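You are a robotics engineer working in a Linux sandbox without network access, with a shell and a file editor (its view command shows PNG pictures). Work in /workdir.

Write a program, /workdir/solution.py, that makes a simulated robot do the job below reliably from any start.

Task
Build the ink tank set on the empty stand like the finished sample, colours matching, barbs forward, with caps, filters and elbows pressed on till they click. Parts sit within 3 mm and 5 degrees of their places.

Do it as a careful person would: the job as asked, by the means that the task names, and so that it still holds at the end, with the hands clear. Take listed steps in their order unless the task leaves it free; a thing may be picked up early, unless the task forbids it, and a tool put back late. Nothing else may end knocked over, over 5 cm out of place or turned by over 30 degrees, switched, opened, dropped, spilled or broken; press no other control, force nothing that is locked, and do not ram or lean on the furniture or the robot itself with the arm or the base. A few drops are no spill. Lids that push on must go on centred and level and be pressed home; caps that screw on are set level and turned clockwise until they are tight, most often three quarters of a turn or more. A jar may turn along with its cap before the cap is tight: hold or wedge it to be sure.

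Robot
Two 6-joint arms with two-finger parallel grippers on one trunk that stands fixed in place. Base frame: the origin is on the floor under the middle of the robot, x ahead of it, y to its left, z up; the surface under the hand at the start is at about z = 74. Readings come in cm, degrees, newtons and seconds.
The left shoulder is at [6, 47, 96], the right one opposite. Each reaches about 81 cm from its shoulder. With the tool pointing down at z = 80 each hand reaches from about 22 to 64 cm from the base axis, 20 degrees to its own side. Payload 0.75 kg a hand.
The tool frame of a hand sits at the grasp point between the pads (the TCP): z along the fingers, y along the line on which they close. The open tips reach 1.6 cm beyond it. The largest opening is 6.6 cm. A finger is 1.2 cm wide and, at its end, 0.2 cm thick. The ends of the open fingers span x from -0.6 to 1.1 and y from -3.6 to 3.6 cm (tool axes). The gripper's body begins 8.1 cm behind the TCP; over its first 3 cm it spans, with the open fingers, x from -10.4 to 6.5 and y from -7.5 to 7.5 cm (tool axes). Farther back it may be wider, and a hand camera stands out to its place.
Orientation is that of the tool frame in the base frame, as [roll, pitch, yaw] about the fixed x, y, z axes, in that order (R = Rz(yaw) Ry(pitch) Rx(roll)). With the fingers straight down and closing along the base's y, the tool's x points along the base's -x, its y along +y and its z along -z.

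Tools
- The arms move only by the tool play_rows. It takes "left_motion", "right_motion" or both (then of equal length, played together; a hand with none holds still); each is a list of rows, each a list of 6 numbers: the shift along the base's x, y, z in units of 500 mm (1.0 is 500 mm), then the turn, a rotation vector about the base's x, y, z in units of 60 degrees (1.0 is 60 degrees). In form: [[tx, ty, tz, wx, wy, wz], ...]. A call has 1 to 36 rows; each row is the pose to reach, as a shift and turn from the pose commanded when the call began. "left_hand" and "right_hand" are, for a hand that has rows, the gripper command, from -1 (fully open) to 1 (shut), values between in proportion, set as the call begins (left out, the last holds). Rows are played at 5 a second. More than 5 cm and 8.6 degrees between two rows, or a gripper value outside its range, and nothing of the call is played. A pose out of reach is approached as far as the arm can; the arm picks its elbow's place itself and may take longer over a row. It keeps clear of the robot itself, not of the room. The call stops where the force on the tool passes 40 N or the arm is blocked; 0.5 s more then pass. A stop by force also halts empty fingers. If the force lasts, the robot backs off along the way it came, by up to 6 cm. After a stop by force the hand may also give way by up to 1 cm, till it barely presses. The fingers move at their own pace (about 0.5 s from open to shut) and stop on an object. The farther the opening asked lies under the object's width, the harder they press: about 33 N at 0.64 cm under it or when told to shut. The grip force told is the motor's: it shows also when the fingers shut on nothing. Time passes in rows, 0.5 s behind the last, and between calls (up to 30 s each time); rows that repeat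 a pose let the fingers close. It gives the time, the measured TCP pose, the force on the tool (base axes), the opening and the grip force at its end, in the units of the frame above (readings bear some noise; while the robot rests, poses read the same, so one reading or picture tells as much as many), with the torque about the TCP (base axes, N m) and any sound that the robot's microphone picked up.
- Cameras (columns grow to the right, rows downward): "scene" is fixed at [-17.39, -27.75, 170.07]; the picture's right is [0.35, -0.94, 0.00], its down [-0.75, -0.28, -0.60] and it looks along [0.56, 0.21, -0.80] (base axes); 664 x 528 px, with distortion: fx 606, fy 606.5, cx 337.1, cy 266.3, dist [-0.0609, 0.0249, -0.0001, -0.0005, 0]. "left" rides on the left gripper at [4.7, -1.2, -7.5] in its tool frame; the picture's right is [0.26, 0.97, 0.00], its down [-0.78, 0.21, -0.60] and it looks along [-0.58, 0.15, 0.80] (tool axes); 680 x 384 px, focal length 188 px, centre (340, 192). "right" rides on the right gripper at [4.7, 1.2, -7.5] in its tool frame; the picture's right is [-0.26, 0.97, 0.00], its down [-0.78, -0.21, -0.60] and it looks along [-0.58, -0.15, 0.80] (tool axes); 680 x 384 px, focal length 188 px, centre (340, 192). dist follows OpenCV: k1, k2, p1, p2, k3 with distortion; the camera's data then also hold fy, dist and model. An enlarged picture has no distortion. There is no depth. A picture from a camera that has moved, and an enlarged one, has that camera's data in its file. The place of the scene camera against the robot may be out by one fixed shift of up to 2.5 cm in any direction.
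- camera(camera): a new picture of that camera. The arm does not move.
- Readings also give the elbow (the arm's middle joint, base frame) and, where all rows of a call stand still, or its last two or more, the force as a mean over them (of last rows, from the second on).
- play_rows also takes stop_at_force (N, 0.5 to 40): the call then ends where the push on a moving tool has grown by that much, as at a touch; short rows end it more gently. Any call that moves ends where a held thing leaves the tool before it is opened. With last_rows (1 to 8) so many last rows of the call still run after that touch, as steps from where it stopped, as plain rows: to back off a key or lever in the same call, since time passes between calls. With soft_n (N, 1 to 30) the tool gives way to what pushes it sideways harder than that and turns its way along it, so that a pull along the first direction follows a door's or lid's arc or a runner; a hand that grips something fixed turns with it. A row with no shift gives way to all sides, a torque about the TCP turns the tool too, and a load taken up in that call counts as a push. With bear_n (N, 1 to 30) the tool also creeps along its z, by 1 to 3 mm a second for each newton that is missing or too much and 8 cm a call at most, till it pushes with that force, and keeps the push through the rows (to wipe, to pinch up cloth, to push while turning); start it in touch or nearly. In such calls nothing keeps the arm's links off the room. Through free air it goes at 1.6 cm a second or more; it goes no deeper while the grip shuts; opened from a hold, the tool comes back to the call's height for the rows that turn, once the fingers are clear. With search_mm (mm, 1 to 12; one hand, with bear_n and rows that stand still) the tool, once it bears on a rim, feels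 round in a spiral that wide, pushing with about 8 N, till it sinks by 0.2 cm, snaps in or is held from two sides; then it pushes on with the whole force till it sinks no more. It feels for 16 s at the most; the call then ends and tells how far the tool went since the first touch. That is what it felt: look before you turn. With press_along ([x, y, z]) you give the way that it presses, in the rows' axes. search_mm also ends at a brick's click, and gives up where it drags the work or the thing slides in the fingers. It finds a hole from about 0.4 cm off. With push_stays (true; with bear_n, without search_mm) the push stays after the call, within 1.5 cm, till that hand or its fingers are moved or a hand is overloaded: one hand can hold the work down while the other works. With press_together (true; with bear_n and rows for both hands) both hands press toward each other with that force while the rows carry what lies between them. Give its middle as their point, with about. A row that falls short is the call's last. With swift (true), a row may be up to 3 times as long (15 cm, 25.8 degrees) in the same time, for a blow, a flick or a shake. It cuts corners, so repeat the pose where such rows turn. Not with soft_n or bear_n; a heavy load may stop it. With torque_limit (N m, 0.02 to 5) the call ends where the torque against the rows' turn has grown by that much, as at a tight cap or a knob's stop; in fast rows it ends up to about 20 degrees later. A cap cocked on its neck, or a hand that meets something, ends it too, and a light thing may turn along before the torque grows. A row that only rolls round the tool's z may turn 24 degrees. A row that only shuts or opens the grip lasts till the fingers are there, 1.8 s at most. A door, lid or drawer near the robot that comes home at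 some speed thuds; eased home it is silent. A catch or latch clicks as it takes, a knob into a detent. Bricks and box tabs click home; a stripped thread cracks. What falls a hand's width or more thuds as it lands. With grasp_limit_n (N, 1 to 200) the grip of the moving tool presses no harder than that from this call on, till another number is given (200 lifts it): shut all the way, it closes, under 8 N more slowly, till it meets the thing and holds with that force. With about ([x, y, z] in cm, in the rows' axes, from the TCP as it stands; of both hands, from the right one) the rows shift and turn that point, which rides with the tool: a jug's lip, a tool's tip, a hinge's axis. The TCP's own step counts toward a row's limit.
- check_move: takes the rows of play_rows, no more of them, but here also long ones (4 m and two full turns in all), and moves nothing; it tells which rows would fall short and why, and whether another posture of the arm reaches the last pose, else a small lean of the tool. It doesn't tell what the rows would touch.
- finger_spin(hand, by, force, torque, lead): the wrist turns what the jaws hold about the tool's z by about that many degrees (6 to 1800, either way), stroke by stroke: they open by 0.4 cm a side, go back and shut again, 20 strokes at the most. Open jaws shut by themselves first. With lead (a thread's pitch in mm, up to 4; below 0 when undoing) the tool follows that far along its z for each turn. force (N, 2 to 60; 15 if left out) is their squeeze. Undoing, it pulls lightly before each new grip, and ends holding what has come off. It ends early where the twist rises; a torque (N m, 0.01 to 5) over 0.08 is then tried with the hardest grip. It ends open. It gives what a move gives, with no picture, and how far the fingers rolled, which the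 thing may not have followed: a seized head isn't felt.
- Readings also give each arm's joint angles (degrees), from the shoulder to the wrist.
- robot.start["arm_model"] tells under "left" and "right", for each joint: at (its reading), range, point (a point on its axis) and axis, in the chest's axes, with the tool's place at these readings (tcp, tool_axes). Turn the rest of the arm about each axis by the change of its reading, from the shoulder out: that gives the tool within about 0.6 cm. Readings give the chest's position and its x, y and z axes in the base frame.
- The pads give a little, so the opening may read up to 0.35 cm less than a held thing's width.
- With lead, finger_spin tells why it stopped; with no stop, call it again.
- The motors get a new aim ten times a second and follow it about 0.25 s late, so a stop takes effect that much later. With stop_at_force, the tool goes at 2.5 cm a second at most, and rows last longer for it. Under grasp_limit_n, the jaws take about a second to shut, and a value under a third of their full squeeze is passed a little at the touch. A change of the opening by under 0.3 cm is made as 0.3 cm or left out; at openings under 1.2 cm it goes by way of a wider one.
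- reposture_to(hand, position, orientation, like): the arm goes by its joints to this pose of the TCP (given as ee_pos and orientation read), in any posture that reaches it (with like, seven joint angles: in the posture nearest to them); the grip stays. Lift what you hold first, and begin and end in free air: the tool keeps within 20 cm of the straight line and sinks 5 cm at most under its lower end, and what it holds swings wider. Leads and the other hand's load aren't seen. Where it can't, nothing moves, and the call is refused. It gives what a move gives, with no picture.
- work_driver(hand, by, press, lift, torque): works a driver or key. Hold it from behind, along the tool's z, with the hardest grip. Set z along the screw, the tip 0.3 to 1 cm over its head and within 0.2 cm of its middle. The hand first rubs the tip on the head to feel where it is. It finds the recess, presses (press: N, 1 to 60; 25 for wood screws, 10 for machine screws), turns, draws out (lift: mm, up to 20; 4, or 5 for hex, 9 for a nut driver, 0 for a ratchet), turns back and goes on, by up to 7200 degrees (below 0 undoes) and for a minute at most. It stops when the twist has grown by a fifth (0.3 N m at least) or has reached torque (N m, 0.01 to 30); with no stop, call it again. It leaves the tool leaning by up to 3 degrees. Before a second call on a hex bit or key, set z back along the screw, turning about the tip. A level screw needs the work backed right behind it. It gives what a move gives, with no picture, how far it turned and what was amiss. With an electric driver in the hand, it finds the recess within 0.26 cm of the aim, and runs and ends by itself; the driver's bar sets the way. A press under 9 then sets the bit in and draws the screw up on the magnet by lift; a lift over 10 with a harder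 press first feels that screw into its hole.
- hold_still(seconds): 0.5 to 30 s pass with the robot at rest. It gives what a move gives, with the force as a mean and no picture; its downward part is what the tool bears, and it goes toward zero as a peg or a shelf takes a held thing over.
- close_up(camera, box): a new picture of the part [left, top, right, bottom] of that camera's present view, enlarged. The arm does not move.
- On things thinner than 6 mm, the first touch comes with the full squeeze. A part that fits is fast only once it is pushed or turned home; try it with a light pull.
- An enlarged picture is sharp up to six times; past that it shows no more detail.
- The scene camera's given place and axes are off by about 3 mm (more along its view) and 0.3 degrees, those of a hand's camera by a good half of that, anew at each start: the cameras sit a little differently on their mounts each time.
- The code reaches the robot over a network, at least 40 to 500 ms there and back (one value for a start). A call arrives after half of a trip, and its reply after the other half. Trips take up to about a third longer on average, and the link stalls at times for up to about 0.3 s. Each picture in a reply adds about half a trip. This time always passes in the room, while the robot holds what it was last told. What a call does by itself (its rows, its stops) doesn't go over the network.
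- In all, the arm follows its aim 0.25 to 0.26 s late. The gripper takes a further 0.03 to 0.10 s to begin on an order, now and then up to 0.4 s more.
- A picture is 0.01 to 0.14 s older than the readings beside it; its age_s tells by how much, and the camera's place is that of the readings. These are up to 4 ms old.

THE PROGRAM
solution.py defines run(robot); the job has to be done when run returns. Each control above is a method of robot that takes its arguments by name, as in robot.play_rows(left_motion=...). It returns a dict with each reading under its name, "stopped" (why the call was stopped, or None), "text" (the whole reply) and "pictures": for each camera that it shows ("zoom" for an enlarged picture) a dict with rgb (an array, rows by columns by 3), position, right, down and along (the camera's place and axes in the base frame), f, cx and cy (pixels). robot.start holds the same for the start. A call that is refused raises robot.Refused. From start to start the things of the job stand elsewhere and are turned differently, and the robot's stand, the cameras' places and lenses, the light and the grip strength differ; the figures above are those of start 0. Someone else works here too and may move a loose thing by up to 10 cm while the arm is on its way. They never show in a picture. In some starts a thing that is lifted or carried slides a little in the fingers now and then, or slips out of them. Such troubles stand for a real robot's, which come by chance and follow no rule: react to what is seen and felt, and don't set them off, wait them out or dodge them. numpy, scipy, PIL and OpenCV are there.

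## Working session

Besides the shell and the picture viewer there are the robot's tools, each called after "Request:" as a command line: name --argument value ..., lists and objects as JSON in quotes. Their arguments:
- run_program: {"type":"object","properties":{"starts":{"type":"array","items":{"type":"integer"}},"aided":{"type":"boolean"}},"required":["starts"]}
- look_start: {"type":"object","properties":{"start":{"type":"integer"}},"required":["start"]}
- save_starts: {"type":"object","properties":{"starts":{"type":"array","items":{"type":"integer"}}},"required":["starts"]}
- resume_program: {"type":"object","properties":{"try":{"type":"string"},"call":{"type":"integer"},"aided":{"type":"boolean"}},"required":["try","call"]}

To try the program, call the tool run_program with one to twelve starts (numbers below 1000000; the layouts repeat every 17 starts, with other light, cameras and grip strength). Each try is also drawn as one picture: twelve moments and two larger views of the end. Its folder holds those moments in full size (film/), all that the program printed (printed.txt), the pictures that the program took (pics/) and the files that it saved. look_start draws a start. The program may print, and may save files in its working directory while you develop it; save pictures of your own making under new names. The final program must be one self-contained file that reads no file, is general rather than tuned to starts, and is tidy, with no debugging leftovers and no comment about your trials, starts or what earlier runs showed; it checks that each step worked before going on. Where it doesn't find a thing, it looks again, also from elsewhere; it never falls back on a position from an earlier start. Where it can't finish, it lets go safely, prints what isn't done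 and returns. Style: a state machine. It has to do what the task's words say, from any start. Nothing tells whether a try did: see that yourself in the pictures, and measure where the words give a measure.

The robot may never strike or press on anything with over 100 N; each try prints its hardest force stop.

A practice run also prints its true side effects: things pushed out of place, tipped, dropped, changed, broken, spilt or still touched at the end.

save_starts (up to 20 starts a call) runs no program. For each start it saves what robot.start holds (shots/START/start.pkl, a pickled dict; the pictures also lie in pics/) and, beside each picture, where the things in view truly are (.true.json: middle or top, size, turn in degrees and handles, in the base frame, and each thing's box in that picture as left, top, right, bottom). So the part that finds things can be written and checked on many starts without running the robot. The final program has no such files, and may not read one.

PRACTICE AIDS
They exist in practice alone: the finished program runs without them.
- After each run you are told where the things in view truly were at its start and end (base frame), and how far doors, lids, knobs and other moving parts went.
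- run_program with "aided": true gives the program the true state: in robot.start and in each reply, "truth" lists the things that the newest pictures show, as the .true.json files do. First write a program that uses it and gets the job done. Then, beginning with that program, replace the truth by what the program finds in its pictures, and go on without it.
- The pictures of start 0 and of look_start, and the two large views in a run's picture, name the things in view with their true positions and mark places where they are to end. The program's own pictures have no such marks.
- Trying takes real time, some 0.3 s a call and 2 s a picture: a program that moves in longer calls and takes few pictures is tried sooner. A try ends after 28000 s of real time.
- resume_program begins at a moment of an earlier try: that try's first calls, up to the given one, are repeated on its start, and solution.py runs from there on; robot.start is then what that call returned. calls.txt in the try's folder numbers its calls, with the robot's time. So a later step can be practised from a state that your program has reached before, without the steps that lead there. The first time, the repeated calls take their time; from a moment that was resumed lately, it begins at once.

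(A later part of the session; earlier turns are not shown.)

```bash
cd /workdir && cat src/e_view.py src/f_arm.py src/g_cal.py
```

```text
# ----------------------------------------------------------------------------
# Pictures, and fitting a shape's edges to them. Poses are in the camera frame.
# ----------------------------------------------------------------------------

BINS = 8


class View:
    """A picture with its lens. axes turns the picture's own frame into the camera's."""

    def __init__(self, rgb, f, centre, axes=np.eye(3)):
        self.rgb = np.asarray(rgb, np.float32)
        self.f, self.centre, self.axes = f, np.array(centre, float), axes
        self.size = np.array(self.rgb.shape[1::-1])
        self._maps = None

    def pixels(self, points):
        local = points @ self.axes
        return local[..., :2] / np.maximum(local[..., 2:], 1e-3) * self.f + self.centre

    def rays(self, pixels):
        flat = (np.asarray(pixels, float) - self.centre) / self.f
        return unit(np.concatenate([flat, np.ones_like(flat[..., :1])], -1)) @ self.axes.T

    def contains(self, pixels, border=2):
        return ((pixels > border) & (pixels < self.size - 1 - border)).all(-1)

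    def colours(self, pixels):
        grid = np.asarray(pixels, np.float32).reshape(len(pixels), -1, 2)
        values = cv2.remap(self.rgb, grid, None, cv2.INTER_LINEAR, borderMode=cv2.BORDER_REPLICATE)
        return values.reshape(*np.shape(pixels)[:-1], 3)

    def aimed(self, point, per_cm, half):
        """A square picture that looks straight at point and shows half cm around it."""
        f, size = per_cm * norm(point), int(2 * half * per_cm) | 1
        along = unit(point)
        right = unit(np.cross(EY, along))
        out = View(np.zeros((size, size, 3)), f, (size // 2, size // 2), np.c_[right, np.cross(along, right), along])
        source = self.pixels(out.rays(np.stack(np.meshgrid(np.arange(size), np.arange(size)), -1)))
        shrink = self.f / f / max(along @ self.axes[:, 2], 0.3)
        smooth = cv2.GaussianBlur(self.rgb, (0, 0), 0.42 * shrink) if shrink > 1.3 else self.rgb
        out.rgb = View(smooth, self.f, self.centre).colours(source)
        return out

    def edge_maps(self):
        """For each of BINS directions, how clearly (0 to 1) an edge runs that way near each pixel."""
        if self._maps is None:
            smooth = cv2.GaussianBlur(self.rgb, (0, 0), 0.7)
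            gx, gy = cv2.Sobel(smooth, -1, 1, 0) / 8, cv2.Sobel(smooth, -1, 0, 1) / 8
            xx, yy, xy = (gx * gx).mean(2), (gy * gy).mean(2), (gx * gy).mean(2)
            strength = np.sqrt(xx + yy)
            crest = strength - cv2.morphologyEx(strength, cv2.MORPH_OPEN, np.ones((7, 7)))
            clear = crest ** 2 / (crest ** 2 + (1.0 + 0.012 * smooth.mean(2)) ** 2)
            clear *= np.minimum(strength / (cv2.dilate(strength, None) + 1e-6) + 0.15, 1) ** 3
            angle = 0.5 * np.arctan2(2 * xy, xx - yy)
            maps = [clear * np.cos(angle - np.float32(k * np.pi / BINS)) ** 8 for k in range(BINS)]
            self._maps = [cv2.GaussianBlur(cv2.dilate(m, None), (0, 0), 0.7) for m in maps]
        return self._maps


def edges_in_sight(shape, T, screens=()):
    """Edge points and directions of a shape at T that no screen (shape, pose, margin) hides."""
    points, directions, shows = shape.outline(inv(T)[:3, 3])
    points, directions = apply(T, points[shows]), directions[shows] @ T[:3, :3].T
    keep = unscreened(points, screens) & (points[:, 2] > 0.5)
    return points[keep], directions[keep]


def unscreened(points, screens):
    keep = np.ones(len(points), bool)
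    for shape, T, margin in screens:
        middle, back = apply(T, shape.middle), inv(T)
        near = keep & (norm(np.cross(unit(points), middle), axis=1) < shape.radius + 2 * margin)
        if near.any():
            keep[near] = ~shape.hides(apply(back, points[near]), back[:3, 3], margin)
    return keep


def across(view, points, directions):
    """Pixels of edge points, unit normals of the edges there, and pixels per cm along them."""
    pixels = view.pixels(points)
    run = (view.pixels(points + 0.01 * directions) - pixels) / 0.01
    return pixels, unit(run[:, ::-1] * (1, -1)), norm(run, axis=1)


def slide(view, shape, T, reach, screens=()):
    """Slide the shape's outline up to reach pixels over an aimed view: best score and pose."""
    points, directions = edges_in_sight(shape, T, screens)
    stride = 1 + len(points) // 260
    pixels, normals, _ = across(view, points[::stride], directions[::stride])
    keep = view.contains(pixels, reach + 1)
    if keep.sum() < 20:
        return 0.0, T
    maps = view.edge_maps()
    bins = np.round(np.arctan2(normals[:, 1], normals[:, 0]) / np.pi * BINS).astype(int) % BINS
    total = np.zeros((2 * reach + 1, 2 * reach + 1), np.float32)
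    for (u, v), k in zip(np.round(pixels[keep]).astype(int), bins[keep]):
        total += maps[k][v - reach:v + reach + 1, u - reach:u + reach + 1]
    _, best, _, place = cv2.minMaxLoc(total)
    swing = np.cross(view.rays(view.centre), view.rays(view.centre + place - reach))
    return best / len(pixels), nudged(pose(), np.r_[0, 0, 0, swing]) @ T


def edge_candidates(view, pixels, normals, reach, most=4):
    """Along each normal: offsets in pixels of the strongest edges, and their clearness (0 to 1)."""
    steps = np.arange(-reach - 3, reach + 4)
    line = pixels[:, None] + steps[:, None] * normals[:, None]
    side = (normals[:, ::-1] * (1, -1))[:, None]
    profile = sum(view.colours(line + k * side) for k in (-2, -1, 0, 1, 2)) / 5
    slope = (2 * (profile[:, 3:-1] - profile[:, 1:-3]) + 0.5 * (profile[:, 4:] - profile[:, :-4])) / 6
    strength = np.sqrt((slope ** 2).mean(2))
    before, here, after = strength[:, :-2], strength[:, 1:-1], strength[:, 2:]
    peak = (here > before) & (here >= after) & view.contains(line[:, 3:-3])
    offset = steps[3:-3] + 0.5 * (after - before) / np.maximum(2 * here - before - after, 1e-6) * peak
    crest = (strength - cv2.morphologyEx(strength, cv2.MORPH_OPEN, np.ones((1, 9))))[:, 1:-1] * peak
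    clear = crest ** 2 / (crest ** 2 + (0.8 + 0.01 * profile[:, 3:-3].mean(2)) ** 2)
    best = np.argsort(-crest, axis=1)[:, :most]
    return tuple(np.take_along_axis(a, best, 1) for a in (offset, clear, crest))


def pixel_rates(view, points, normals, origin):
    """How far each edge point moves along its normal for a step of the shape's pose."""
    local = points @ view.axes
    lean = (normals * local[:, :2]).sum(1) / local[:, 2]
    rate = (np.c_[normals, -lean] * view.f / local[:, 2:]) @ view.axes.T
    return np.c_[rate, np.cross(points - origin, rate)]


class Fit:
    """Pose T of a shape whose edges best match a view, given a prior pose and covariance.

    count is the number of edge points in sight, score the share of them that found an edge, length how many
    cm of line they draw in the picture, and information what the picture alone tells about a step of T.
    """

    def __init__(self, view, shape, start, prior, covariance, screens, slack):
        self.T, self.information, firmness = start, np.zeros((6, 6)), inv(covariance)
        self.score = self.count = self.length = 0
        for share in (1.0, 0.5, 0.2, 0.0):
            points, directions = edges_in_sight(shape, self.T, screens)
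            pixels, normals, run = across(view, points, directions)
            per_cm = view.f / (points @ view.axes[:, 2])
            keep = view.contains(pixels, 4) & (run > 0.25 * per_cm)
            if keep.sum() < 12:
                return
            points, pixels, normals = points[keep], pixels[keep], normals[keep]
            spread = np.maximum(share * slack * per_cm[keep], 1.2)
            rates = pixel_rates(view, points, normals, self.T[:3, 3])
            offsets, clear, crest = edge_candidates(view, pixels, normals, int(min(2.2 * np.median(spread), 40)) + 3)
            appeal = clear * np.sqrt(crest / (crest.max(1, keepdims=True) + 1e-6))
            pull, step = step_between(self.T, prior), np.zeros(6)
            for narrowing in (1.0, 1.0, 0.8, 0.65, 0.5, 0.5):
                sigma = np.maximum(spread * narrowing, 0.7)[:, None]
                miss = offsets - (rates @ step)[:, None]
                vote = appeal * np.exp(-0.5 * (miss / sigma) ** 2)
                vote *= 0.15 / sigma ** 2 / (vote.sum(1, keepdims=True) + 0.25)
                self.information = rates.T @ (rates * vote.sum(1, keepdims=True))
                weight = firmness * (0.7 / sigma.mean())
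                step = np.linalg.solve(self.information + weight, rates.T @ (vote * offsets).sum(1) + weight @ pull)
            self.T = nudged(self.T, step)
        self.count = len(points)
        self.score = (np.sqrt(clear) * np.exp(-0.5 * (miss / 1.3) ** 2)).max(1).mean()
        sphere = unit(points) * norm(points.mean(0)) / shape.spacing
        self.length = shape.spacing * (3 / KDTree(sphere).query_ball_point(sphere, 1.5, return_length=True).clip(3)).sum()

    def evidence(self):
        """How many cm of edge the fit explains, beyond what chance would."""
        return (self.score - 0.35) * self.length


def match(view, shape, guesses, covariance, screens, reach, tries=3, focus=None):
    """The best fit that lies within about reach cm, across the line of sight, of one of the guesses.

    focus is a point of the shape and a radius, where the view shows only that much of it.
    """
    middle, radius = focus or (shape.middle, shape.radius)
    per_cm = np.clip(40 / radius, 7 if reach > 1 else 14, 20)
    aimed = view.aimed(apply(guesses[0], middle), per_cm, 1.25 * radius + reach + 0.3)
    slid = [(*slide(aimed, shape, T, int(reach * per_cm), screens), T) for T in guesses]
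    slid.sort(key=lambda entry: -entry[0])
    fits = [Fit(view, shape, start, T, covariance, screens, 1.6 / per_cm) for _, start, T in slid[:tries]]
    return max(fits, key=lambda fit: fit.score)


# ----------------------------------------------------------------------------
# An arm with its gripper and its camera.
# ----------------------------------------------------------------------------

ROW_UNIT = np.repeat([50, 60 * DEG], 3)
JOINT_SIGNS = {"left": (-1, 1, 1, -1, 1, -1), "right": (1, 1, 1, 1, 1, 1)}
WIDEST = 6.6
STIFFNESS = np.array([1.3, 5.8, 5.8, 0.95, 2.0, 0.3])  # N m for each degree of lead
RESTING = np.array([0.0, -20, 110, 0, 90, 0])
TUCK = np.array([0, -1.0, 1, 0, 0, 0])    # draws the hand toward the shoulder
SIGHT = unit(np.array([-0.2, 0, 1]))      # where, in tool axes, the camera sees past the fingers


def camera_pose(picture):
    axes = np.stack([picture[name] for name in ("right", "down", "along")], 1)
    return pose(Rotation.from_matrix(axes).as_matrix(), picture["position"])


def friction(q):
    """By how many degrees each joint trails its command."""
    return np.array([0.12, 0.2, 0.45, 0.25, 0.25, 0.05]) + abs(loads(q)) * (0, 0.072, 0, 0, 0, 0)


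def rates(q):
    """The tool's step for one degree of each joint, one column for each."""
    return step_between(chain(q), chain(q + 0.01 * np.eye(6))).T / 0.01


def spans(path, cm, degrees):
    """The length of each piece of a joint path, in units of that shift or that turn of the tool."""
    poses = chain(path)
    steps = step_between(poses[:-1], poses[1:])
    return np.maximum(norm(steps[:, :3], axis=1) / cm, norm(steps[:, 3:], axis=1) / (degrees * DEG)) + 1e-9


class Interrupted(Exception):
    """A move did not come to its end."""


class Arm:
    def __init__(self, robot, side):
        start = robot.start
        self.robot, self.side = robot, side
        self.base = shift(*np.add(start["chest position"], start["arm_model"][side]["point"][1]))
        self.errors, self.clicked = NO_ERRORS, False
        self.take_readings(start)
        self.aim = self.q
        picture = start["pictures"][side]
        self.lens = self.view_of(picture)
        self.mount = self.told_mount = inv(self.tool()) @ camera_pose(picture)

    def take_readings(self, reply):
        def reading(name):
            return reply[f"{self.side}_{name}"]

        self.q = np.delete(reading("joint angles"), 2) * JOINT_SIGNS[self.side]
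        self.refine(pose(Rotation.from_euler("xyz", reading("orientation"), True).as_matrix(), reading("ee_pos")))
        self.gap, self.force = reading("finger_gap"), np.array(reading("wrist_force"))
        for sound in re.findall(r"\b(snap|pop)\b", reply["text"]):
            self.clicked = sound == "snap"
        self.stopped = reply["stopped"]

    def refine(self, told):
        """Sharpen the joint readings by the tool's told pose, which has more digits."""
        weights = np.repeat([10, 1 / DEG], 3)
        J = rates(self.q) * weights[:, None]
        miss = step_between(self.base @ chain(self.q), told) * weights
        self.q = self.q + np.linalg.solve(J.T @ J + np.eye(6), J.T @ miss)

    def tool(self, q=None):
        return self.base @ chain(self.q if q is None else q, self.errors)

    def camera(self, q=None):
        return self.tool(q) @ self.mount

    def joints(self, tool):
        return joints_for(inv(self.base) @ tool, self.errors)

    def raised(self, tool, heights, draw=0.0):
        """Joints for the tool lifted by each height, and drawn in by draw cm or as far as its reach demands."""
        wrist = apply(inv(self.base) @ tool, -HAND_LENGTH * EZ)
        reach = np.maximum(norm(wrist) - 0.05 * heights, 59.0)
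        excess = norm(wrist[:2]) - np.sqrt(reach ** 2 - (wrist[2] + heights) ** 2)
        inward = np.maximum(excess, np.minimum(0.7 * heights, draw))
        return self.joints(shift(*np.outer(-unit(wrist[:2]), inward), heights) @ tool)

    def play(self, aims, **options):
        """Command the joints through the aims, five a second."""
        aims = np.vstack([self.aim, aims])
        if not np.isfinite(aims).all():
            raise Interrupted("a pose is out of reach")
        pieces = np.ceil(spans(aims, 4.6, 8.0)).astype(int)
        aims = np.vstack([np.linspace(a, b, n + 1)[1:] for a, b, n in zip(aims, aims[1:], pieces)])
        for chunk in np.array_split(aims, (len(aims) + 35) // 36):
            rows = step_between(chain(self.aim), chain(chunk)) / ROW_UNIT
            self.take_readings(self.robot.play_rows(**{self.side + "_motion": rows.tolist()}, **options))
            self.aim = self.q if self.stopped else chunk[-1]
            if self.stopped:
                raise Interrupted(self.stopped)

    def follow(self, path, speed=1.0, **options):
        """Go along a joint path, easing in and out and leading each joint by its friction."""
        path = np.vstack([self.q, path])
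        if not np.isfinite(path).all():
            raise Interrupted("a pose is out of reach")
        length = np.r_[0, np.cumsum(spans(path, 3.5 * speed, 7.0 * speed))]
        pace = np.cumsum(np.r_[0.4, np.ones(int(length[-1])), 0.5, 0.2, 0.06])
        way = np.stack([np.interp(pace / pace[-1] * length[-1], length, joint) for joint in path.T], 1)
        lead, aims = self.aim - self.q, []
        for before, q in zip(np.vstack([self.q, way]), way):
            lead = np.clip(lead + 6 * (q - before), -friction(q), friction(q))
            aims.append(q + lead)
        self.play(aims, **options)
        self.aim = self.aim + (self.q - path[-1]) * np.clip(length[-1] * speed, 0.5, 1)

    def line(self, goal, speed=0.5, **options):
        """Move the tool straight to the pose goal."""
        tool = self.tool()
        path = self.joints(nudged(tool, np.linspace(0, 1, 9)[1:, None] * step_between(tool, goal)))
        self.follow(path, speed, **options)

    def descend(self, goal, height):
        """Come straight down from that height to the pose goal. False if the tool does not get there."""
        self.follow(self.joints(shift(z=np.linspace(height, 0, 5)) @ goal), 0.3)
        for _ in range(2):
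            if norm(apply(goal - self.tool(), FINGERTIP)) > 0.15:
                self.line(goal, 0.3)
        return norm(apply(goal - self.tool(), FINGERTIP)) < 0.45

    def rise(self, height, speed=0.5):
        self.follow(self.raised(self.tool(), np.linspace(0, max(height, 0.5), 9)[1:]), speed)

    def swing_axes(self, point):
        """At a point of the tool: outward from the shoulder, sideways, and the way that the shoulder lifts it."""
        outward = unit(apply(self.tool(), point) - self.base[:3, 3])
        sideways = unit(np.cross(EZ, outward))
        return np.array([outward, sideways, np.cross(outward, sideways)])

    def swing(self, point, cm):
        """The change of the joints that lowers a point of the tool with the shoulder alone."""
        return np.eye(6)[1] * cm / norm((apply(self.tool(), point) - self.base[:3, 3])[:2]) / DEG

    def creep(self, point, way):
        """Shift a point of the tool a little. The shoulder rests; the others shake off their friction."""
        J = step_between(self.tool() @ shift(*point), self.tool(self.q + 0.01 * np.eye(6)) @ shift(*point)).T / 0.01
        change = np.linalg.pinv(J * (1, 0, 1, 1, 1, 1))[:, :3] @ way
        shake = np.r_[np.linspace(3.0, 1.5, 6) * np.sin(2.2 * np.arange(1, 7)), 0]
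        self.play(self.aim + change + np.outer(shake, friction(self.q) * (1, 0, 1, 1, -1, 0)))

    def poise(self, point, goal):
        """Stop just over the pose goal, with a point of the tool on the arc on which the shoulder lowers it there."""
        self.line(self.tool(self.joints(goal) - self.swing(point, 0.6)), 0.3)
        self.play([self.q])
        up = self.swing_axes(point)[2]
        log = []  #D
        for attempt in range(7):
            miss = apply(goal - self.tool(), point)
            miss -= up * miss[2] / up[2]
            log.append(round(norm(miss) * 10, 1))  #D
            if attempt and norm(miss) < 0.05 + 0.008 * attempt:
                break
            self.creep(point, 0.6 * miss)
        say("  settle", *log)  #D

    def sink(self, point, cm, rows, restart=True):
        """Lower a point of the tool with the shoulder."""
        lead = np.eye(6)[1] * (friction(self.q) - self.aim + self.q) * restart
        self.play(self.aim + np.vstack([0.6 * lead, lead + np.outer(np.linspace(0, 1, rows + 1), self.swing(point, cm))]))

    def feel(self, point, cm, force):
        """Feel round for a hole under a point of the tool that is in touch."""
        before = self.q
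        with contextlib.suppress(Interrupted):
            self.play([self.aim], bear_n=force, search_mm=10 * cm, press_along=(-self.swing_axes(point)[2]).tolist())
            self.aim = self.aim + self.q - before

    def touch_down(self, point, most):
        """Lower a point of the tool until it is held up, by that many cm at most."""
        top = apply(self.tool(), point)[2]
        for depth in np.arange(0.5, most + 0.5, 0.5):
            self.sink(point, 0.5, 2, restart=depth == 0.5)
            if top - apply(self.tool(), point)[2] < depth - 0.45 - 0.1 * depth:
                break

    def press(self, point, forces):
        """Push a point of the tool down with each force in turn, until something clicks or gives way."""
        q, start = self.q, apply(self.tool(), point)
        levers = (start - apply(self.tool(q + 0.01 * np.eye(6)), point))[:, 2] / DEG
        for force in forces:
            aim = q + force * levers / STIFFNESS + 0.7 * np.clip(force * levers, -1, 1) * friction(q)
            with contextlib.suppress(Interrupted):
                self.play(np.linspace(self.aim, aim, 5)[[1, 2, 3, 4, 4, 4]])
            say("  pushed", force, (step_between(self.tool(q) @ shift(*point), self.tool() @ shift(*point)) / MM).round(1), self.force)  #D
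            if self.clicked or self.stopped or norm(apply(self.tool(), point) - start) > 0.5:
                break
        self.ease()

    def ease(self):
        """Stop pushing."""
        self.play(np.linspace(self.aim, self.q, 3)[1:])

    def opening(self, gap):
        """The option of a move that sets the fingers to that gap."""
        return {self.side + "_hand": float(np.clip(1 - 2 * gap / WIDEST, -1, 1))}

    def set_gap(self, gap):
        self.play([self.aim], **self.opening(gap))

    def view_of(self, picture):
        view = View(picture["rgb"], picture["f"], (picture["cx"] - 0.5, picture["cy"] - 0.5))
        view.q, view.gap = self.q, self.gap
        return view

    def picture(self, points):
        """A picture from the hand's camera, enlarged so that it just holds the points."""
        size = self.lens.size
        pixels = np.clip(self.lens.pixels(apply(inv(self.camera()), points)), 0, size)
        low, high = pixels.min(0), pixels.max(0)
        half = size / 2 * np.clip(((high - low) / size).max(), 1 / 6, 1)
        middle = np.clip((low + high) / 2, half, size - half)
        box = np.round(np.r_[middle - half, middle + half]).astype(int).tolist()
        return self.view_of(self.robot.close_up(camera=self.side, box=box)["pictures"]["zoom"])


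# ----------------------------------------------------------------------------
# Calibration: every sight of the stand tells how the arms differ from their
# readings, and where the stand is.
# ----------------------------------------------------------------------------

class Calibration:
    def __init__(self, arms, stand):
        self.arms, self.sights = arms, []
        self.x = np.r_[NO_ERRORS, NO_ERRORS, stand[:2, 3], yaw_of(stand)]

    def stand(self):
        return standing(*self.x[-3:-1], TABLE, self.x[-1])

    def add(self, arm, view, fit):
        covariance = inv(fit.information + inv(doubt(1, 3))) + doubt(0.04, 0.1)
        self.sights.append((self.arms.index(arm), view.q, arm.base, arm.mount, fit.T,
                            np.linalg.cholesky(inv(covariance)).T))
        firmness = np.diag(np.r_[np.ones(len(self.x) - 3), 0, 0, 0])
        for tolerance in (100, 30, 6, 6):
            misses = self._misses(self.x + 1e-4 * np.eye(len(self.x) + 1, len(self.x), -1))
            weight = 1 / np.hypot(1, norm(misses[0], axis=1, keepdims=True) / tolerance)
            J = ((misses[1:] - misses[0]) * weight).reshape(len(self.x), -1) / 1e-4
            self.x = self.x - np.linalg.solve(J @ J.T + firmness, J @ (misses[0] * weight).ravel() + firmness @ self.x)
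        for each, errors in zip(self.arms, np.split(self.x[:-3], 2)):
            each.errors = errors

    def _misses(self, xs):
        side, q, base, mount, seen, root = (np.array(a) for a in zip(*self.sights))
        errors = xs[:, :-3].reshape(len(xs), 2, -1)[:, side]
        x, y, yaw = xs[:, -3:].T[..., None]
        expected = inv(base @ chain(q, errors) @ mount) @ standing(x, y, TABLE, yaw)
        return (root @ step_between(expected, seen)[..., None])[..., 0]
```

```bash
cd /workdir && cat src/h_bench.py src/i_sight.py src/j_find.py
```

```text
# ----------------------------------------------------------------------------
# The bench: what is where, what is in the way, and how the hands get about.
# ----------------------------------------------------------------------------

DETOURS = ((0, 0), (3.2, 0), (5.5, 0), (12.5, 0), (12.5, 12), (17, 0), (17, 12), (20, 25))  # height, tuck
CONVINCING = 0.1  # a score that look-alikes of a part do not reach


class Part:
    """A part. T is its pose on the table, in the tool of its holder, or (in a slot) on the stand."""

    def __init__(self, kind, colour, T, score=1.0):
        self.kind, self.sort, self.shape, self.T, self.score = kind, (colour, kind), kind.shape, T, score
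        self.holder = self.slot = None
        self.refusals = 0  # how often in a row it could not be gripped


class Bench:
    def __init__(self, robot):
        self.arms = [Arm(robot, side) for side in ("left", "right")]
        self.parts, self.slots = [], []
        self.stand = self.room = None  # the stand's pose now, and at the beginning
        self.unexplored = [TANK_ZONE]
        self.shunned = []  # tool poses at which something went wrong

    def pose_of(self, part):
        if part.holder:
            return part.holder.tool() @ part.T
        return part.T if part.slot is None else self.stand @ part.T

    def filled(self):
        return tuple(part.slot for part in self.parts if part.slot)

    def built(self):
        """The stand and the parts that are in place."""
        return [STAND] + [part for part in self.parts if part.slot]

    def loose(self, sort):
        return [part for part in self.parts if part.sort == sort and not part.slot]

    def shortfall(self, sort):
        """How many more parts of that colour and kind there should be."""
        return max(sum(slot.sort == sort for slot in self.slots), 1) - sum(part.sort == sort for part in self.parts)

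    def missing(self):
        return any(self.shortfall(slot.sort) for slot in self.slots)

    def plausible(self, part):
        """Whether a part that has been seen rests on something and does not reach into the set."""
        gap = apply(part.T, part.shape.vertices)[:, 2].min() - self.floor(apply(part.T, part.shape.middle))
        bulk = apply(inv(self.stand) @ part.T, part.shape.inside)
        return part.score > 0 and gap < 2 and set_shape(self.filled()).nearest(bulk) > -0.3

    def note(self, part):
        """Add a part that has been seen. If that makes one too many, forget the least certain, and doubt the next."""
        if not self.plausible(part):
            return
        self.parts.append(part)
        if self.shortfall(part.sort) < 0:
            rivals = sorted(self.loose(part.sort), key=lambda other: other.score)
            self.parts.remove(rivals[0])
            for other in rivals[1:2]:
                other.score -= max(rivals[0].score - CONVINCING, 0)

    def load_of(self, arm):
        return next((part for part in self.parts if part.holder is arm), None)

    def things(self, but=None):
        """Shape and pose of everything that a hand must keep off."""
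        if self.stand is None:
            return []
        return ([(part.shape, self.pose_of(part)) for part in self.parts if part is not but and not part.holder]
                + [(STAND, self.stand)] + [(shape, self.room) for shape in FIXTURES + self.unexplored])

    def floor(self, spot):
        """The height of what is under a spot: the table, the peg board or a level of the set."""
        x, y, z = apply(inv(self.stand), spot)
        if STAND.low[0] < x < STAND.high[0] and abs(y) < STAND.high[1]:
            levels = [kind.seat[1] for kind in ((TANK, PLATE, CAP) if x > -STAND.high[0] else (ELBOW,))]
            return TABLE + max(level * (level < z) for level in levels)
        boards = [apply(inv(T), spot)[:2] for shape, T in self.things() if shape is BOARD.shape]
        return TABLE + BOARD_TOP * any((abs(place) < BOARD.shape.high[:2]).all() for place in boards)

    def cloud(self, but=None):
        return np.vstack([np.zeros((0, 3))] + [apply(T, shape.surface) for shape, T in self.things(but)])

    def route(self, arm, goal):
        """A joint path to the tool pose goal that goes up, across and down, as low as is safe."""
        cloud, load, start = self.cloud(), self.load_of(arm), arm.tool()
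        ends = np.array([FINGERTIP]) if load is None else apply(load.T, load.shape.vertices)

        def room(path):
            if not np.isfinite(path).all():
                return [-np.inf]
            return [min(room_for(T, arm.gap, cloud), apply(T, ends)[:, 2].min() - TABLE,
                        load.shape.nearest(apply(inv(T @ load.T), cloud)) if load else np.inf) for T in arm.tool(path)]

        def column(T, height):
            heights = np.linspace(0, max(TABLE + height - apply(T, ends)[:, 2].min(), 0), 9)
            return max((arm.raised(T, heights, draw) for draw in (0, 2)), key=lambda path: min(0.8, *room(path[1:])))

        near = spans(np.array([arm.q, arm.joints(goal)]), 6, 30)[0] < 1
        routes = []
        for height, tuck in DETOURS[0 if near else 1 if load else 3:]:
            up, down = column(start, height), column(goal, height)[::-1]
            across = np.linspace(up[-1], down[0], 21) + np.outer(np.sin(np.linspace(0, np.pi, 21)), TUCK) * tuck
            gaps = room(across)
            routes.append((min(gaps), np.vstack([up, across, down])))
            if min(gaps) > np.clip(min(gaps[0], gaps[-1]) - 0.2, 0.1 if near else 0.8, 2.2):
                return routes[-1][1]
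        return max(routes, key=lambda route: route[0])[1]

    def park(self, but=None):
        for arm in self.arms:
            if arm is not but and abs(arm.q - RESTING).max() > 8:
                arm.follow(self.route(arm, arm.tool(RESTING)))

    def go(self, arm, goal, gap=None):
        """Take the tool to the pose goal, with the other arm out of its way."""
        self.park(but=arm)
        arm.follow(self.route(arm, goal), **({} if gap is None else arm.opening(gap)))

    def viewpoints(self, arm, target, distances, leans):
        """Free tool poses from which the hand's camera looks at target, the easiest first."""
        yaw, lean, distance = grid(np.arange(-120, 121, 20), leans, distances)
        tools = gripping(target, yaw, lean) @ pose(position=FINGERTIP - arm.mount[:3, 3] - np.outer(distance, SIGHT))
        cost, cloud = strain(arm.joints(tools)), self.cloud()
        return [tools[k] for k in np.argsort(cost) if cost[k] < 1 and room_for(tools[k], WIDEST, cloud) > 2]

    def screens(self, arm, view, but=(), margin=0.1):
        """What may hide a thing in a view: shapes, their poses in the camera's frame, margins."""
        back = inv(arm.camera(view.q))
        screens = [(fingers(view.gap), inv(arm.mount), 0.12)]
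        if STAND not in but:
            screens.append((STAND, back @ self.stand, 0.05))
        for part in self.parts:
            if part not in but and part.holder in (None, arm) and part.kind is not BOARD:
                T = inv(arm.mount) @ part.T if part.holder else back @ self.pose_of(part)
                screens.append((part.shape, T, margin))
        return screens


def room_for(tool, gap, cloud):
    """How far the hand keeps off the cloud, the table and the robot."""
    return min(*clearances(tool, gap, cloud), min(lowest(tool, gap)) - TABLE, TRUNK.nearest(apply(tool, HAND.vertices)))


# ----------------------------------------------------------------------------
# Looking at things whose place is roughly known.
# ----------------------------------------------------------------------------

LOOKOUTS = ((38, 8, 98), (33, 15, 101), (42, 0, 100))
USUAL_PLACE = (53, 0)  # the middle of what the lookouts see of the table


def find_mount(arm):
    """Find how the camera sits on the hand, from the fingers' outline at two openings."""
    T = inv(arm.told_mount)
    covariance = carried(doubt(0.2, 0.2), pose(), T[:3, 3])
    for gap in (1.5, 5.0):
        arm.set_gap(gap)
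        view = arm.picture(apply(arm.tool(), corners((-1, -gap / 2 - 1.2, -1.5), (1.5, gap / 2 + 1.2, 2))))
        fit = match(view, fingers(arm.gap), [T], covariance, (), 0.5)
        if fit.score < 0.55:
            return False
        T, covariance = fit.T, inv(inv(covariance) + 0.3 * fit.information)
    arm.mount = inv(T)
    return True


def variants(T, turns, depths=(0,)):
    """A pose in the camera's frame, turned about its z and moved by shares of its distance."""
    return [pose(position=depth * T[:3, 3]) @ T @ turn("z", angle) for angle in turns for depth in depths]


def seek_stand(bench, arm, middle):
    """Look for the stand within some 12 cm of middle, from one place after another: view and fit, or None."""
    side, shape = np.sign(arm.base[1, 3]), set_shape(bench.filled())
    for place in LOOKOUTS:
        bench.go(arm, gripping(np.multiply(place, (1, side, 1)), -side * 15, 20), None if bench.load_of(arm) else WIDEST)
        view = arm.picture(apply(shift(*middle, TABLE), shape.box((12, 12, 0))))
        screens, fits = bench.screens(arm, view, bench.built()), []
        for x, y in zip(*grid((-8, 0, 8), (-8, 0, 8))):
            T = inv(arm.camera()) @ shift(middle[0] + x, middle[1] + y, TABLE)
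            guesses = variants(T, np.arange(-32, 33, 4), (-0.05, 0, 0.05))
            fits.append(match(view, shape, guesses, doubt(4, 6), screens, 5.5, 2))
        fit = max(fits, key=lambda fit: fit.score * min(fit.count, 600))
        say("  seek", round(fit.score, 2), fit.count)  #D
        if fit.score > 0.68 and fit.count > 300:
            return view, fit
    return None


def stand_fit(bench, arm, reach):
    """A view of the stand, which is within reach cm of its known place, and its fit."""
    view = arm.picture(apply(bench.stand, STAND.box(reach)))
    T = inv(arm.camera(view.q)) @ bench.stand
    guesses = variants(T, np.array([-1.2, 0, 1.2]) * reach, np.array([-0.012, 0, 0.012]) * reach)
    covariance = carried(doubt(0.4 * reach, 1.2 * reach), pose(), T[:3, 3])
    return view, match(view, STAND, guesses, covariance, bench.screens(arm, view, [STAND]), reach)


def levelled(T):
    return standing(*T[:2, 3], TABLE, yaw_of(T))


def see(bench, arm, view, shape, T, covariance, reach, but, turns=(0,), focus=None):
    """The pose of a shape that is expected at T, as this view shows it, or None if it is not there.

    covariance is in the axes of the room, about the shape's middle or the focus.
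    """
    camera = arm.camera(view.q)
    expected = inv(camera) @ T
    middle = apply(T, focus[0] if focus else shape.middle)
    way = 0.6 * min(reach, 1) * unit(middle - camera[:3, 3])
    guesses = [inv(camera) @ shift(*middle + k * way) @ turn("z", angle) @ shift(*-middle) @ T
               for angle in turns for k in (0, -1, 1)]
    fit = match(view, shape, guesses, carried(covariance, inv(camera) @ shift(*middle), expected[:3, 3]),
                bench.screens(arm, view, but), reach, 2, focus)
    show(view, shape, fit, bench.screens(arm, view, but), step_between(T @ shift(*apply(inv(T), middle)), camera @ fit.T @ shift(*apply(inv(T), middle))))  #D
    return camera @ fit.T if fit.score > 0.5 and fit.count > 25 else None


def see_loose(bench, arm, part, reach):
    """Look at a part on the table and correct its pose. False if it is not there."""
    view = arm.picture(apply(part.T, part.shape.box(reach)))
    spin = 0 if part.kind.is_round and tilt_of(part.T) % 180 < 10 else 6 * reach
    T = see(bench, arm, view, part.shape, part.T, doubt(0.4 * reach, (0.7, 0.7, spin + 0.1)), reach, [part],
            np.unique([0, -spin, spin]))
    if T is not None:
        part.T = T
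    return T is not None


def see_held(bench, part):
    """Look at a part in the hand and correct its pose. It may have slid or swung between the pads."""
    arm, shape = part.holder, part.shape
    view = arm.picture(apply(bench.pose_of(part), shape.box(0.2 + 0.25 * shape.radius)))
    expected, screens = inv(arm.mount) @ part.T, bench.screens(arm, view, [part])
    grip = inv(arm.mount) @ shift(*FINGERTIP - 2 * BITE * EZ)

    def fit_near(T, depths, covariance, reach):
        return match(view, shape, variants(T, [0], depths), carried(covariance, grip, T[:3, 3]), screens, reach, 2)

    fit = fit_near(expected, (0, -0.025, 0.025), doubt(0.2, (1.5, 4, 1.5)), 0.5)
    if fit.score < 0.72:
        swung = grip @ turn("y", np.arange(-42, 43, 6)) @ inv(grip) @ expected
        wider = max((fit_near(T, (-0.04, 0, 0.04, 0.08), doubt(0.5, 6), 1) for T in swung), key=Fit.evidence)
        if wider.score > fit.score + 0.05 and wider.evidence() > fit.evidence():
            fit = wider
    show(view, shape, fit, screens, step_between(part.T @ shift(*shape.middle), arm.mount @ fit.T @ shift(*shape.middle)), "held")  #D
    if fit.score > 0.55 and fit.count > 25:
        part.T = part.kind.spun_like(arm.mount @ fit.T, part.T)


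def see_seat(bench, arm, slot):
    """The pose of a slot as the hand's camera sees it from close by, or None."""
    mouth = slot.T @ shift(z=slot.kind.entry)
    radius = 4.5 if slot.kind.clicks else 8.0
    view = arm.picture(apply(bench.stand @ mouth, corners((-3, -radius, -2), (3, radius, 2))))
    stand = see(bench, arm, view, set_shape(bench.filled()), bench.stand, doubt(0.3, (0.8, 0.8, 2)), 0.9, bench.built(),
                focus=(mouth[:3, 3], radius))
    if stand is None:
        return None
    bench.stand, seat = levelled(stand), stand @ slot.T
    if slot.kind.post and slot not in bench.filled():
        view = arm.picture(apply(seat, slot.kind.post.box()))
        post = see(bench, arm, view, slot.kind.post, seat, doubt((0.08, 0.08, 0.02), 0.1), 0.15, bench.built())
        seat = seat if post is None else post
    return seat


# ----------------------------------------------------------------------------
# Finding parts whose place is not known.
# ----------------------------------------------------------------------------

BENCH_LOW, BENCH_HIGH = np.array([-25.7, -54.0]), np.array([8.0, 54.0])  # from the stand
CLOSE_LOOK = corners((-3, -3, -1), (3, 3, 1))
HUES = {"red": 348, "yellow": 46, "blue": 214}


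def colour_of(view, shapes, T, screens):
    """The name of the colour of the first of the shapes, at T in the camera's frame, that is in sight."""
    for shape in shapes:
        points = apply(T, shape.inside)
        points = points[unscreened(points, screens) & view.contains(view.pixels(points))]
        if len(points) > len(shape.inside) / 3:
            break
    else:
        return None
    white = np.percentile(view.aimed(points.mean(0), 3, 9).rgb, 80, axis=(0, 1))
    rgb = np.float32(view.colours(view.pixels(points)) / (white + 1))
    chroma = np.ptp(rgb, axis=1)
    vivid = np.median(rgb[chroma >= np.percentile(chroma, 60)], axis=0)
    hue, saturation, value = cv2.cvtColor(vivid[None, None], cv2.COLOR_RGB2HSV)[0, 0]
    if saturation * np.sqrt(value) > 0.3:
        return min(HUES, key=lambda name: abs(wrap(hue - HUES[name])))
    return "black" if np.median(rgb.max(1)) < 0.46 else "white"


def open_spots(bench, arm, view, spots):
    """Which of the spots lie on the bench, in plain sight and well inside the view."""
    back = inv(arm.camera(view.q))
    points, place = apply(back, spots), apply(inv(bench.room), spots)[:, :2]
    screens = [(shape, back @ T, 0.4) for shape, T in bench.things() if shape not in (BOARD.shape, TANK_ZONE)]
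    return (((place > BENCH_LOW) & (place < BENCH_HIGH)).all(1) & (points[:, 2] > 1)
            & unscreened(points, screens + bench.screens(arm, view, [STAND] + bench.parts))
            & view.contains(view.pixels(points), view.f / points[:, 2:]))


def busy_spots(bench, arm, view):
    """Spots over the table round which edges run every way."""
    smooth = np.log(cv2.GaussianBlur(view.rgb, (0, 0), 1.0) + 20)
    gx, gy = cv2.Sobel(smooth, -1, 1, 0) / 8, cv2.Sobel(smooth, -1, 0, 1) / 8
    xx, yy, xy = (gx * gx).mean(2), (gy * gy).mean(2), (gx * gy).mean(2)
    camera = arm.camera(view.q)
    per_cm = view.f / (camera[2, 3] - TABLE)
    xx, yy, xy = [cv2.GaussianBlur(a / (xx + yy + 0.02 ** 2), (0, 0), 0.8 * per_cm) for a in (xx, yy, xy)]
    busy = (xx + yy) / 2 - np.hypot((xx - yy) / 2, xy)
    rows, columns = np.nonzero((busy == cv2.dilate(busy, np.ones((9, 9)))) & (busy > np.median(busy) + 0.03))
    order = np.argsort(-busy[rows, columns])
    rays = view.rays(np.c_[columns, rows][order]) @ camera[:3, :3].T
    spots = camera[:3, 3] + rays * (TABLE + 1 - camera[2, 3]) / np.minimum(rays[:, 2:], -0.01)
    return spots[open_spots(bench, arm, view, spots)]


def best_fit(bench, camera, view, screens, shape, lies, spot, reach):
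    """The best fit of a shape that lies in one of those ways, within reach cm of spot. One that is mostly hidden scores less."""
    middles = apply(lies, shape.middle)
    sight = spot - camera[:3, 3]
    middle = spot + sight * (bench.floor(spot) + middles[0, 2] - spot[2]) / sight[2]
    guesses = inv(camera) @ pose(position=middle - middles) @ lies
    level, askew = (carried(doubt((9, 9, 0.3), (tilt, tilt, 20)), pose(camera[:3, :3].T), np.zeros(3))
                    for tilt in (0.7, 12))
    fit = match(view, shape, guesses, level, screens, reach)
    if 0.45 < fit.score < 0.8 and reach < 3:
        leaning = Fit(view, shape, fit.T, fit.T, askew, screens, 0.12)
        fit = leaning if leaning.score > fit.score + 0.12 else fit
    fit.score *= min(1, 1.6 * fit.count / (len(edges_in_sight(shape, fit.T)[0]) + 1))
    return fit


def identify(bench, arm, view, kinds, spot, reach, expected=None):
    """The part of one of the kinds that best explains what the view shows near spot. Its score is 0 for a bare proof."""
    camera, screens, parts = arm.camera(view.q), bench.screens(arm, view, [expected], 0.3), {}
    for kind in kinds:
        for lies in kind.lies:
            fit = best_fit(bench, camera, view, screens, kind.shape, lies, spot, reach)
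            colour = "grey" if "grey" in kind.colours else colour_of(view, kind.swatches, fit.T, screens)
            if colour not in kind.colours:
                shaded = kind is FILTER and colour == "black"
                fit.score, colour = fit.score * (1 if shaded else 0.75), kind.colours[0]
            fit.score *= 1 if tilt_of(lies[0]) < 45 else 0.93
            parts[Part(kind, colour, camera @ fit.T, fit.score - kind.proof)] = fit.evidence()
    identify.all = sorted(parts, key=parts.get)[::-1]  #D
    return max(parts, key=parts.get)


def examine(bench, arm, kinds, box, reach, expected=None):
    """Take a close look at the box: the part of those kinds that it most likely holds."""
    view = arm.picture(box)
    part = identify(bench, arm, view, kinds, box.mean(0), reach, expected)
    told(bench, arm, view, part)  #D
    return part


def scan_set(bench):
    """Look for small parts that have fallen on the stand's ledge or on the plate."""
    arm = bench.arms[int(bench.stand[1, 3] < 0)]
    tools = bench.viewpoints(arm, apply(bench.stand, (-3, 0, 6)), (24, 28), (20, 30, 40))
    bench.go(arm, max(tools, key=lambda tool: tool[0, 2] - 2 * abs(tool[1, 2])), WIDEST)
    for (x, z), y in itertools.product((ELBOW.seat, (0, CAP.seat[1])), np.linspace(-6.4, 6.4, 5)):
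        bench.note(examine(bench, arm, SMALL, apply(bench.stand, (x, y, z + 1)) + CLOSE_LOOK, 2.4))


def scan(bench, y, slant):
    """Look over a strip of the bench, slant degrees off the vertical, and note the parts that are new."""
    arm, middle = bench.arms[int(y < 3)], apply(bench.room, (-9.5, y, 0))
    tools = np.array(bench.viewpoints(arm, middle, (26, 30, 34), (-20, -10, 0, 10, 20)))
    cameras = tools @ arm.mount
    sight = middle - cameras[:, :3, 3]
    cost = (strain(arm.joints(tools)) + abs(arm.joints(tools) - arm.q).max(1) / 250 - norm(sight, axis=1) / 20
            + 3 * cameras[:, 1, 0] ** 2 + ((np.arccos(-unit(sight)[:, 2]) / DEG - slant) / 15) ** 2)
    bench.go(arm, tools[np.argmin(cost)], WIDEST)
    view = arm.picture(middle + corners((-17.5, -8.5, 0), (17.5, 8.5, 0)))
    spots, tried = busy_spots(bench, arm, view), []
    keep(view, "scan", arm, spots)  #D

    def fresh(spot, apart):
        return open_spots(bench, arm, view, spot[None])[0] and all(norm(spot - old) > apart for old in tried)

    for spot in spots:
        kinds = [kind for kind in LARGE if any(bench.shortfall((colour, kind)) for colour in kind.colours)]
        if kinds and fresh(spot, 4):
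            tried.append(spot)
            rough = max((identify(bench, arm, view, [kind], spot, 6) for kind in kinds), key=lambda part: part.score)
            if rough.score + rough.kind.proof > 0.43:
                bench.note(examine(bench, arm, [rough.kind], apply(rough.T, rough.shape.box((3, 3, 1))), 5))
    tried.clear()
    for spot in spots[abs(spots[:, 1] - middle[1]) < 9]:
        if fresh(spot, 1.5):
            tried.append(spot)
            bench.note(examine(bench, arm, SMALL, spot + CLOSE_LOOK, 2))
```

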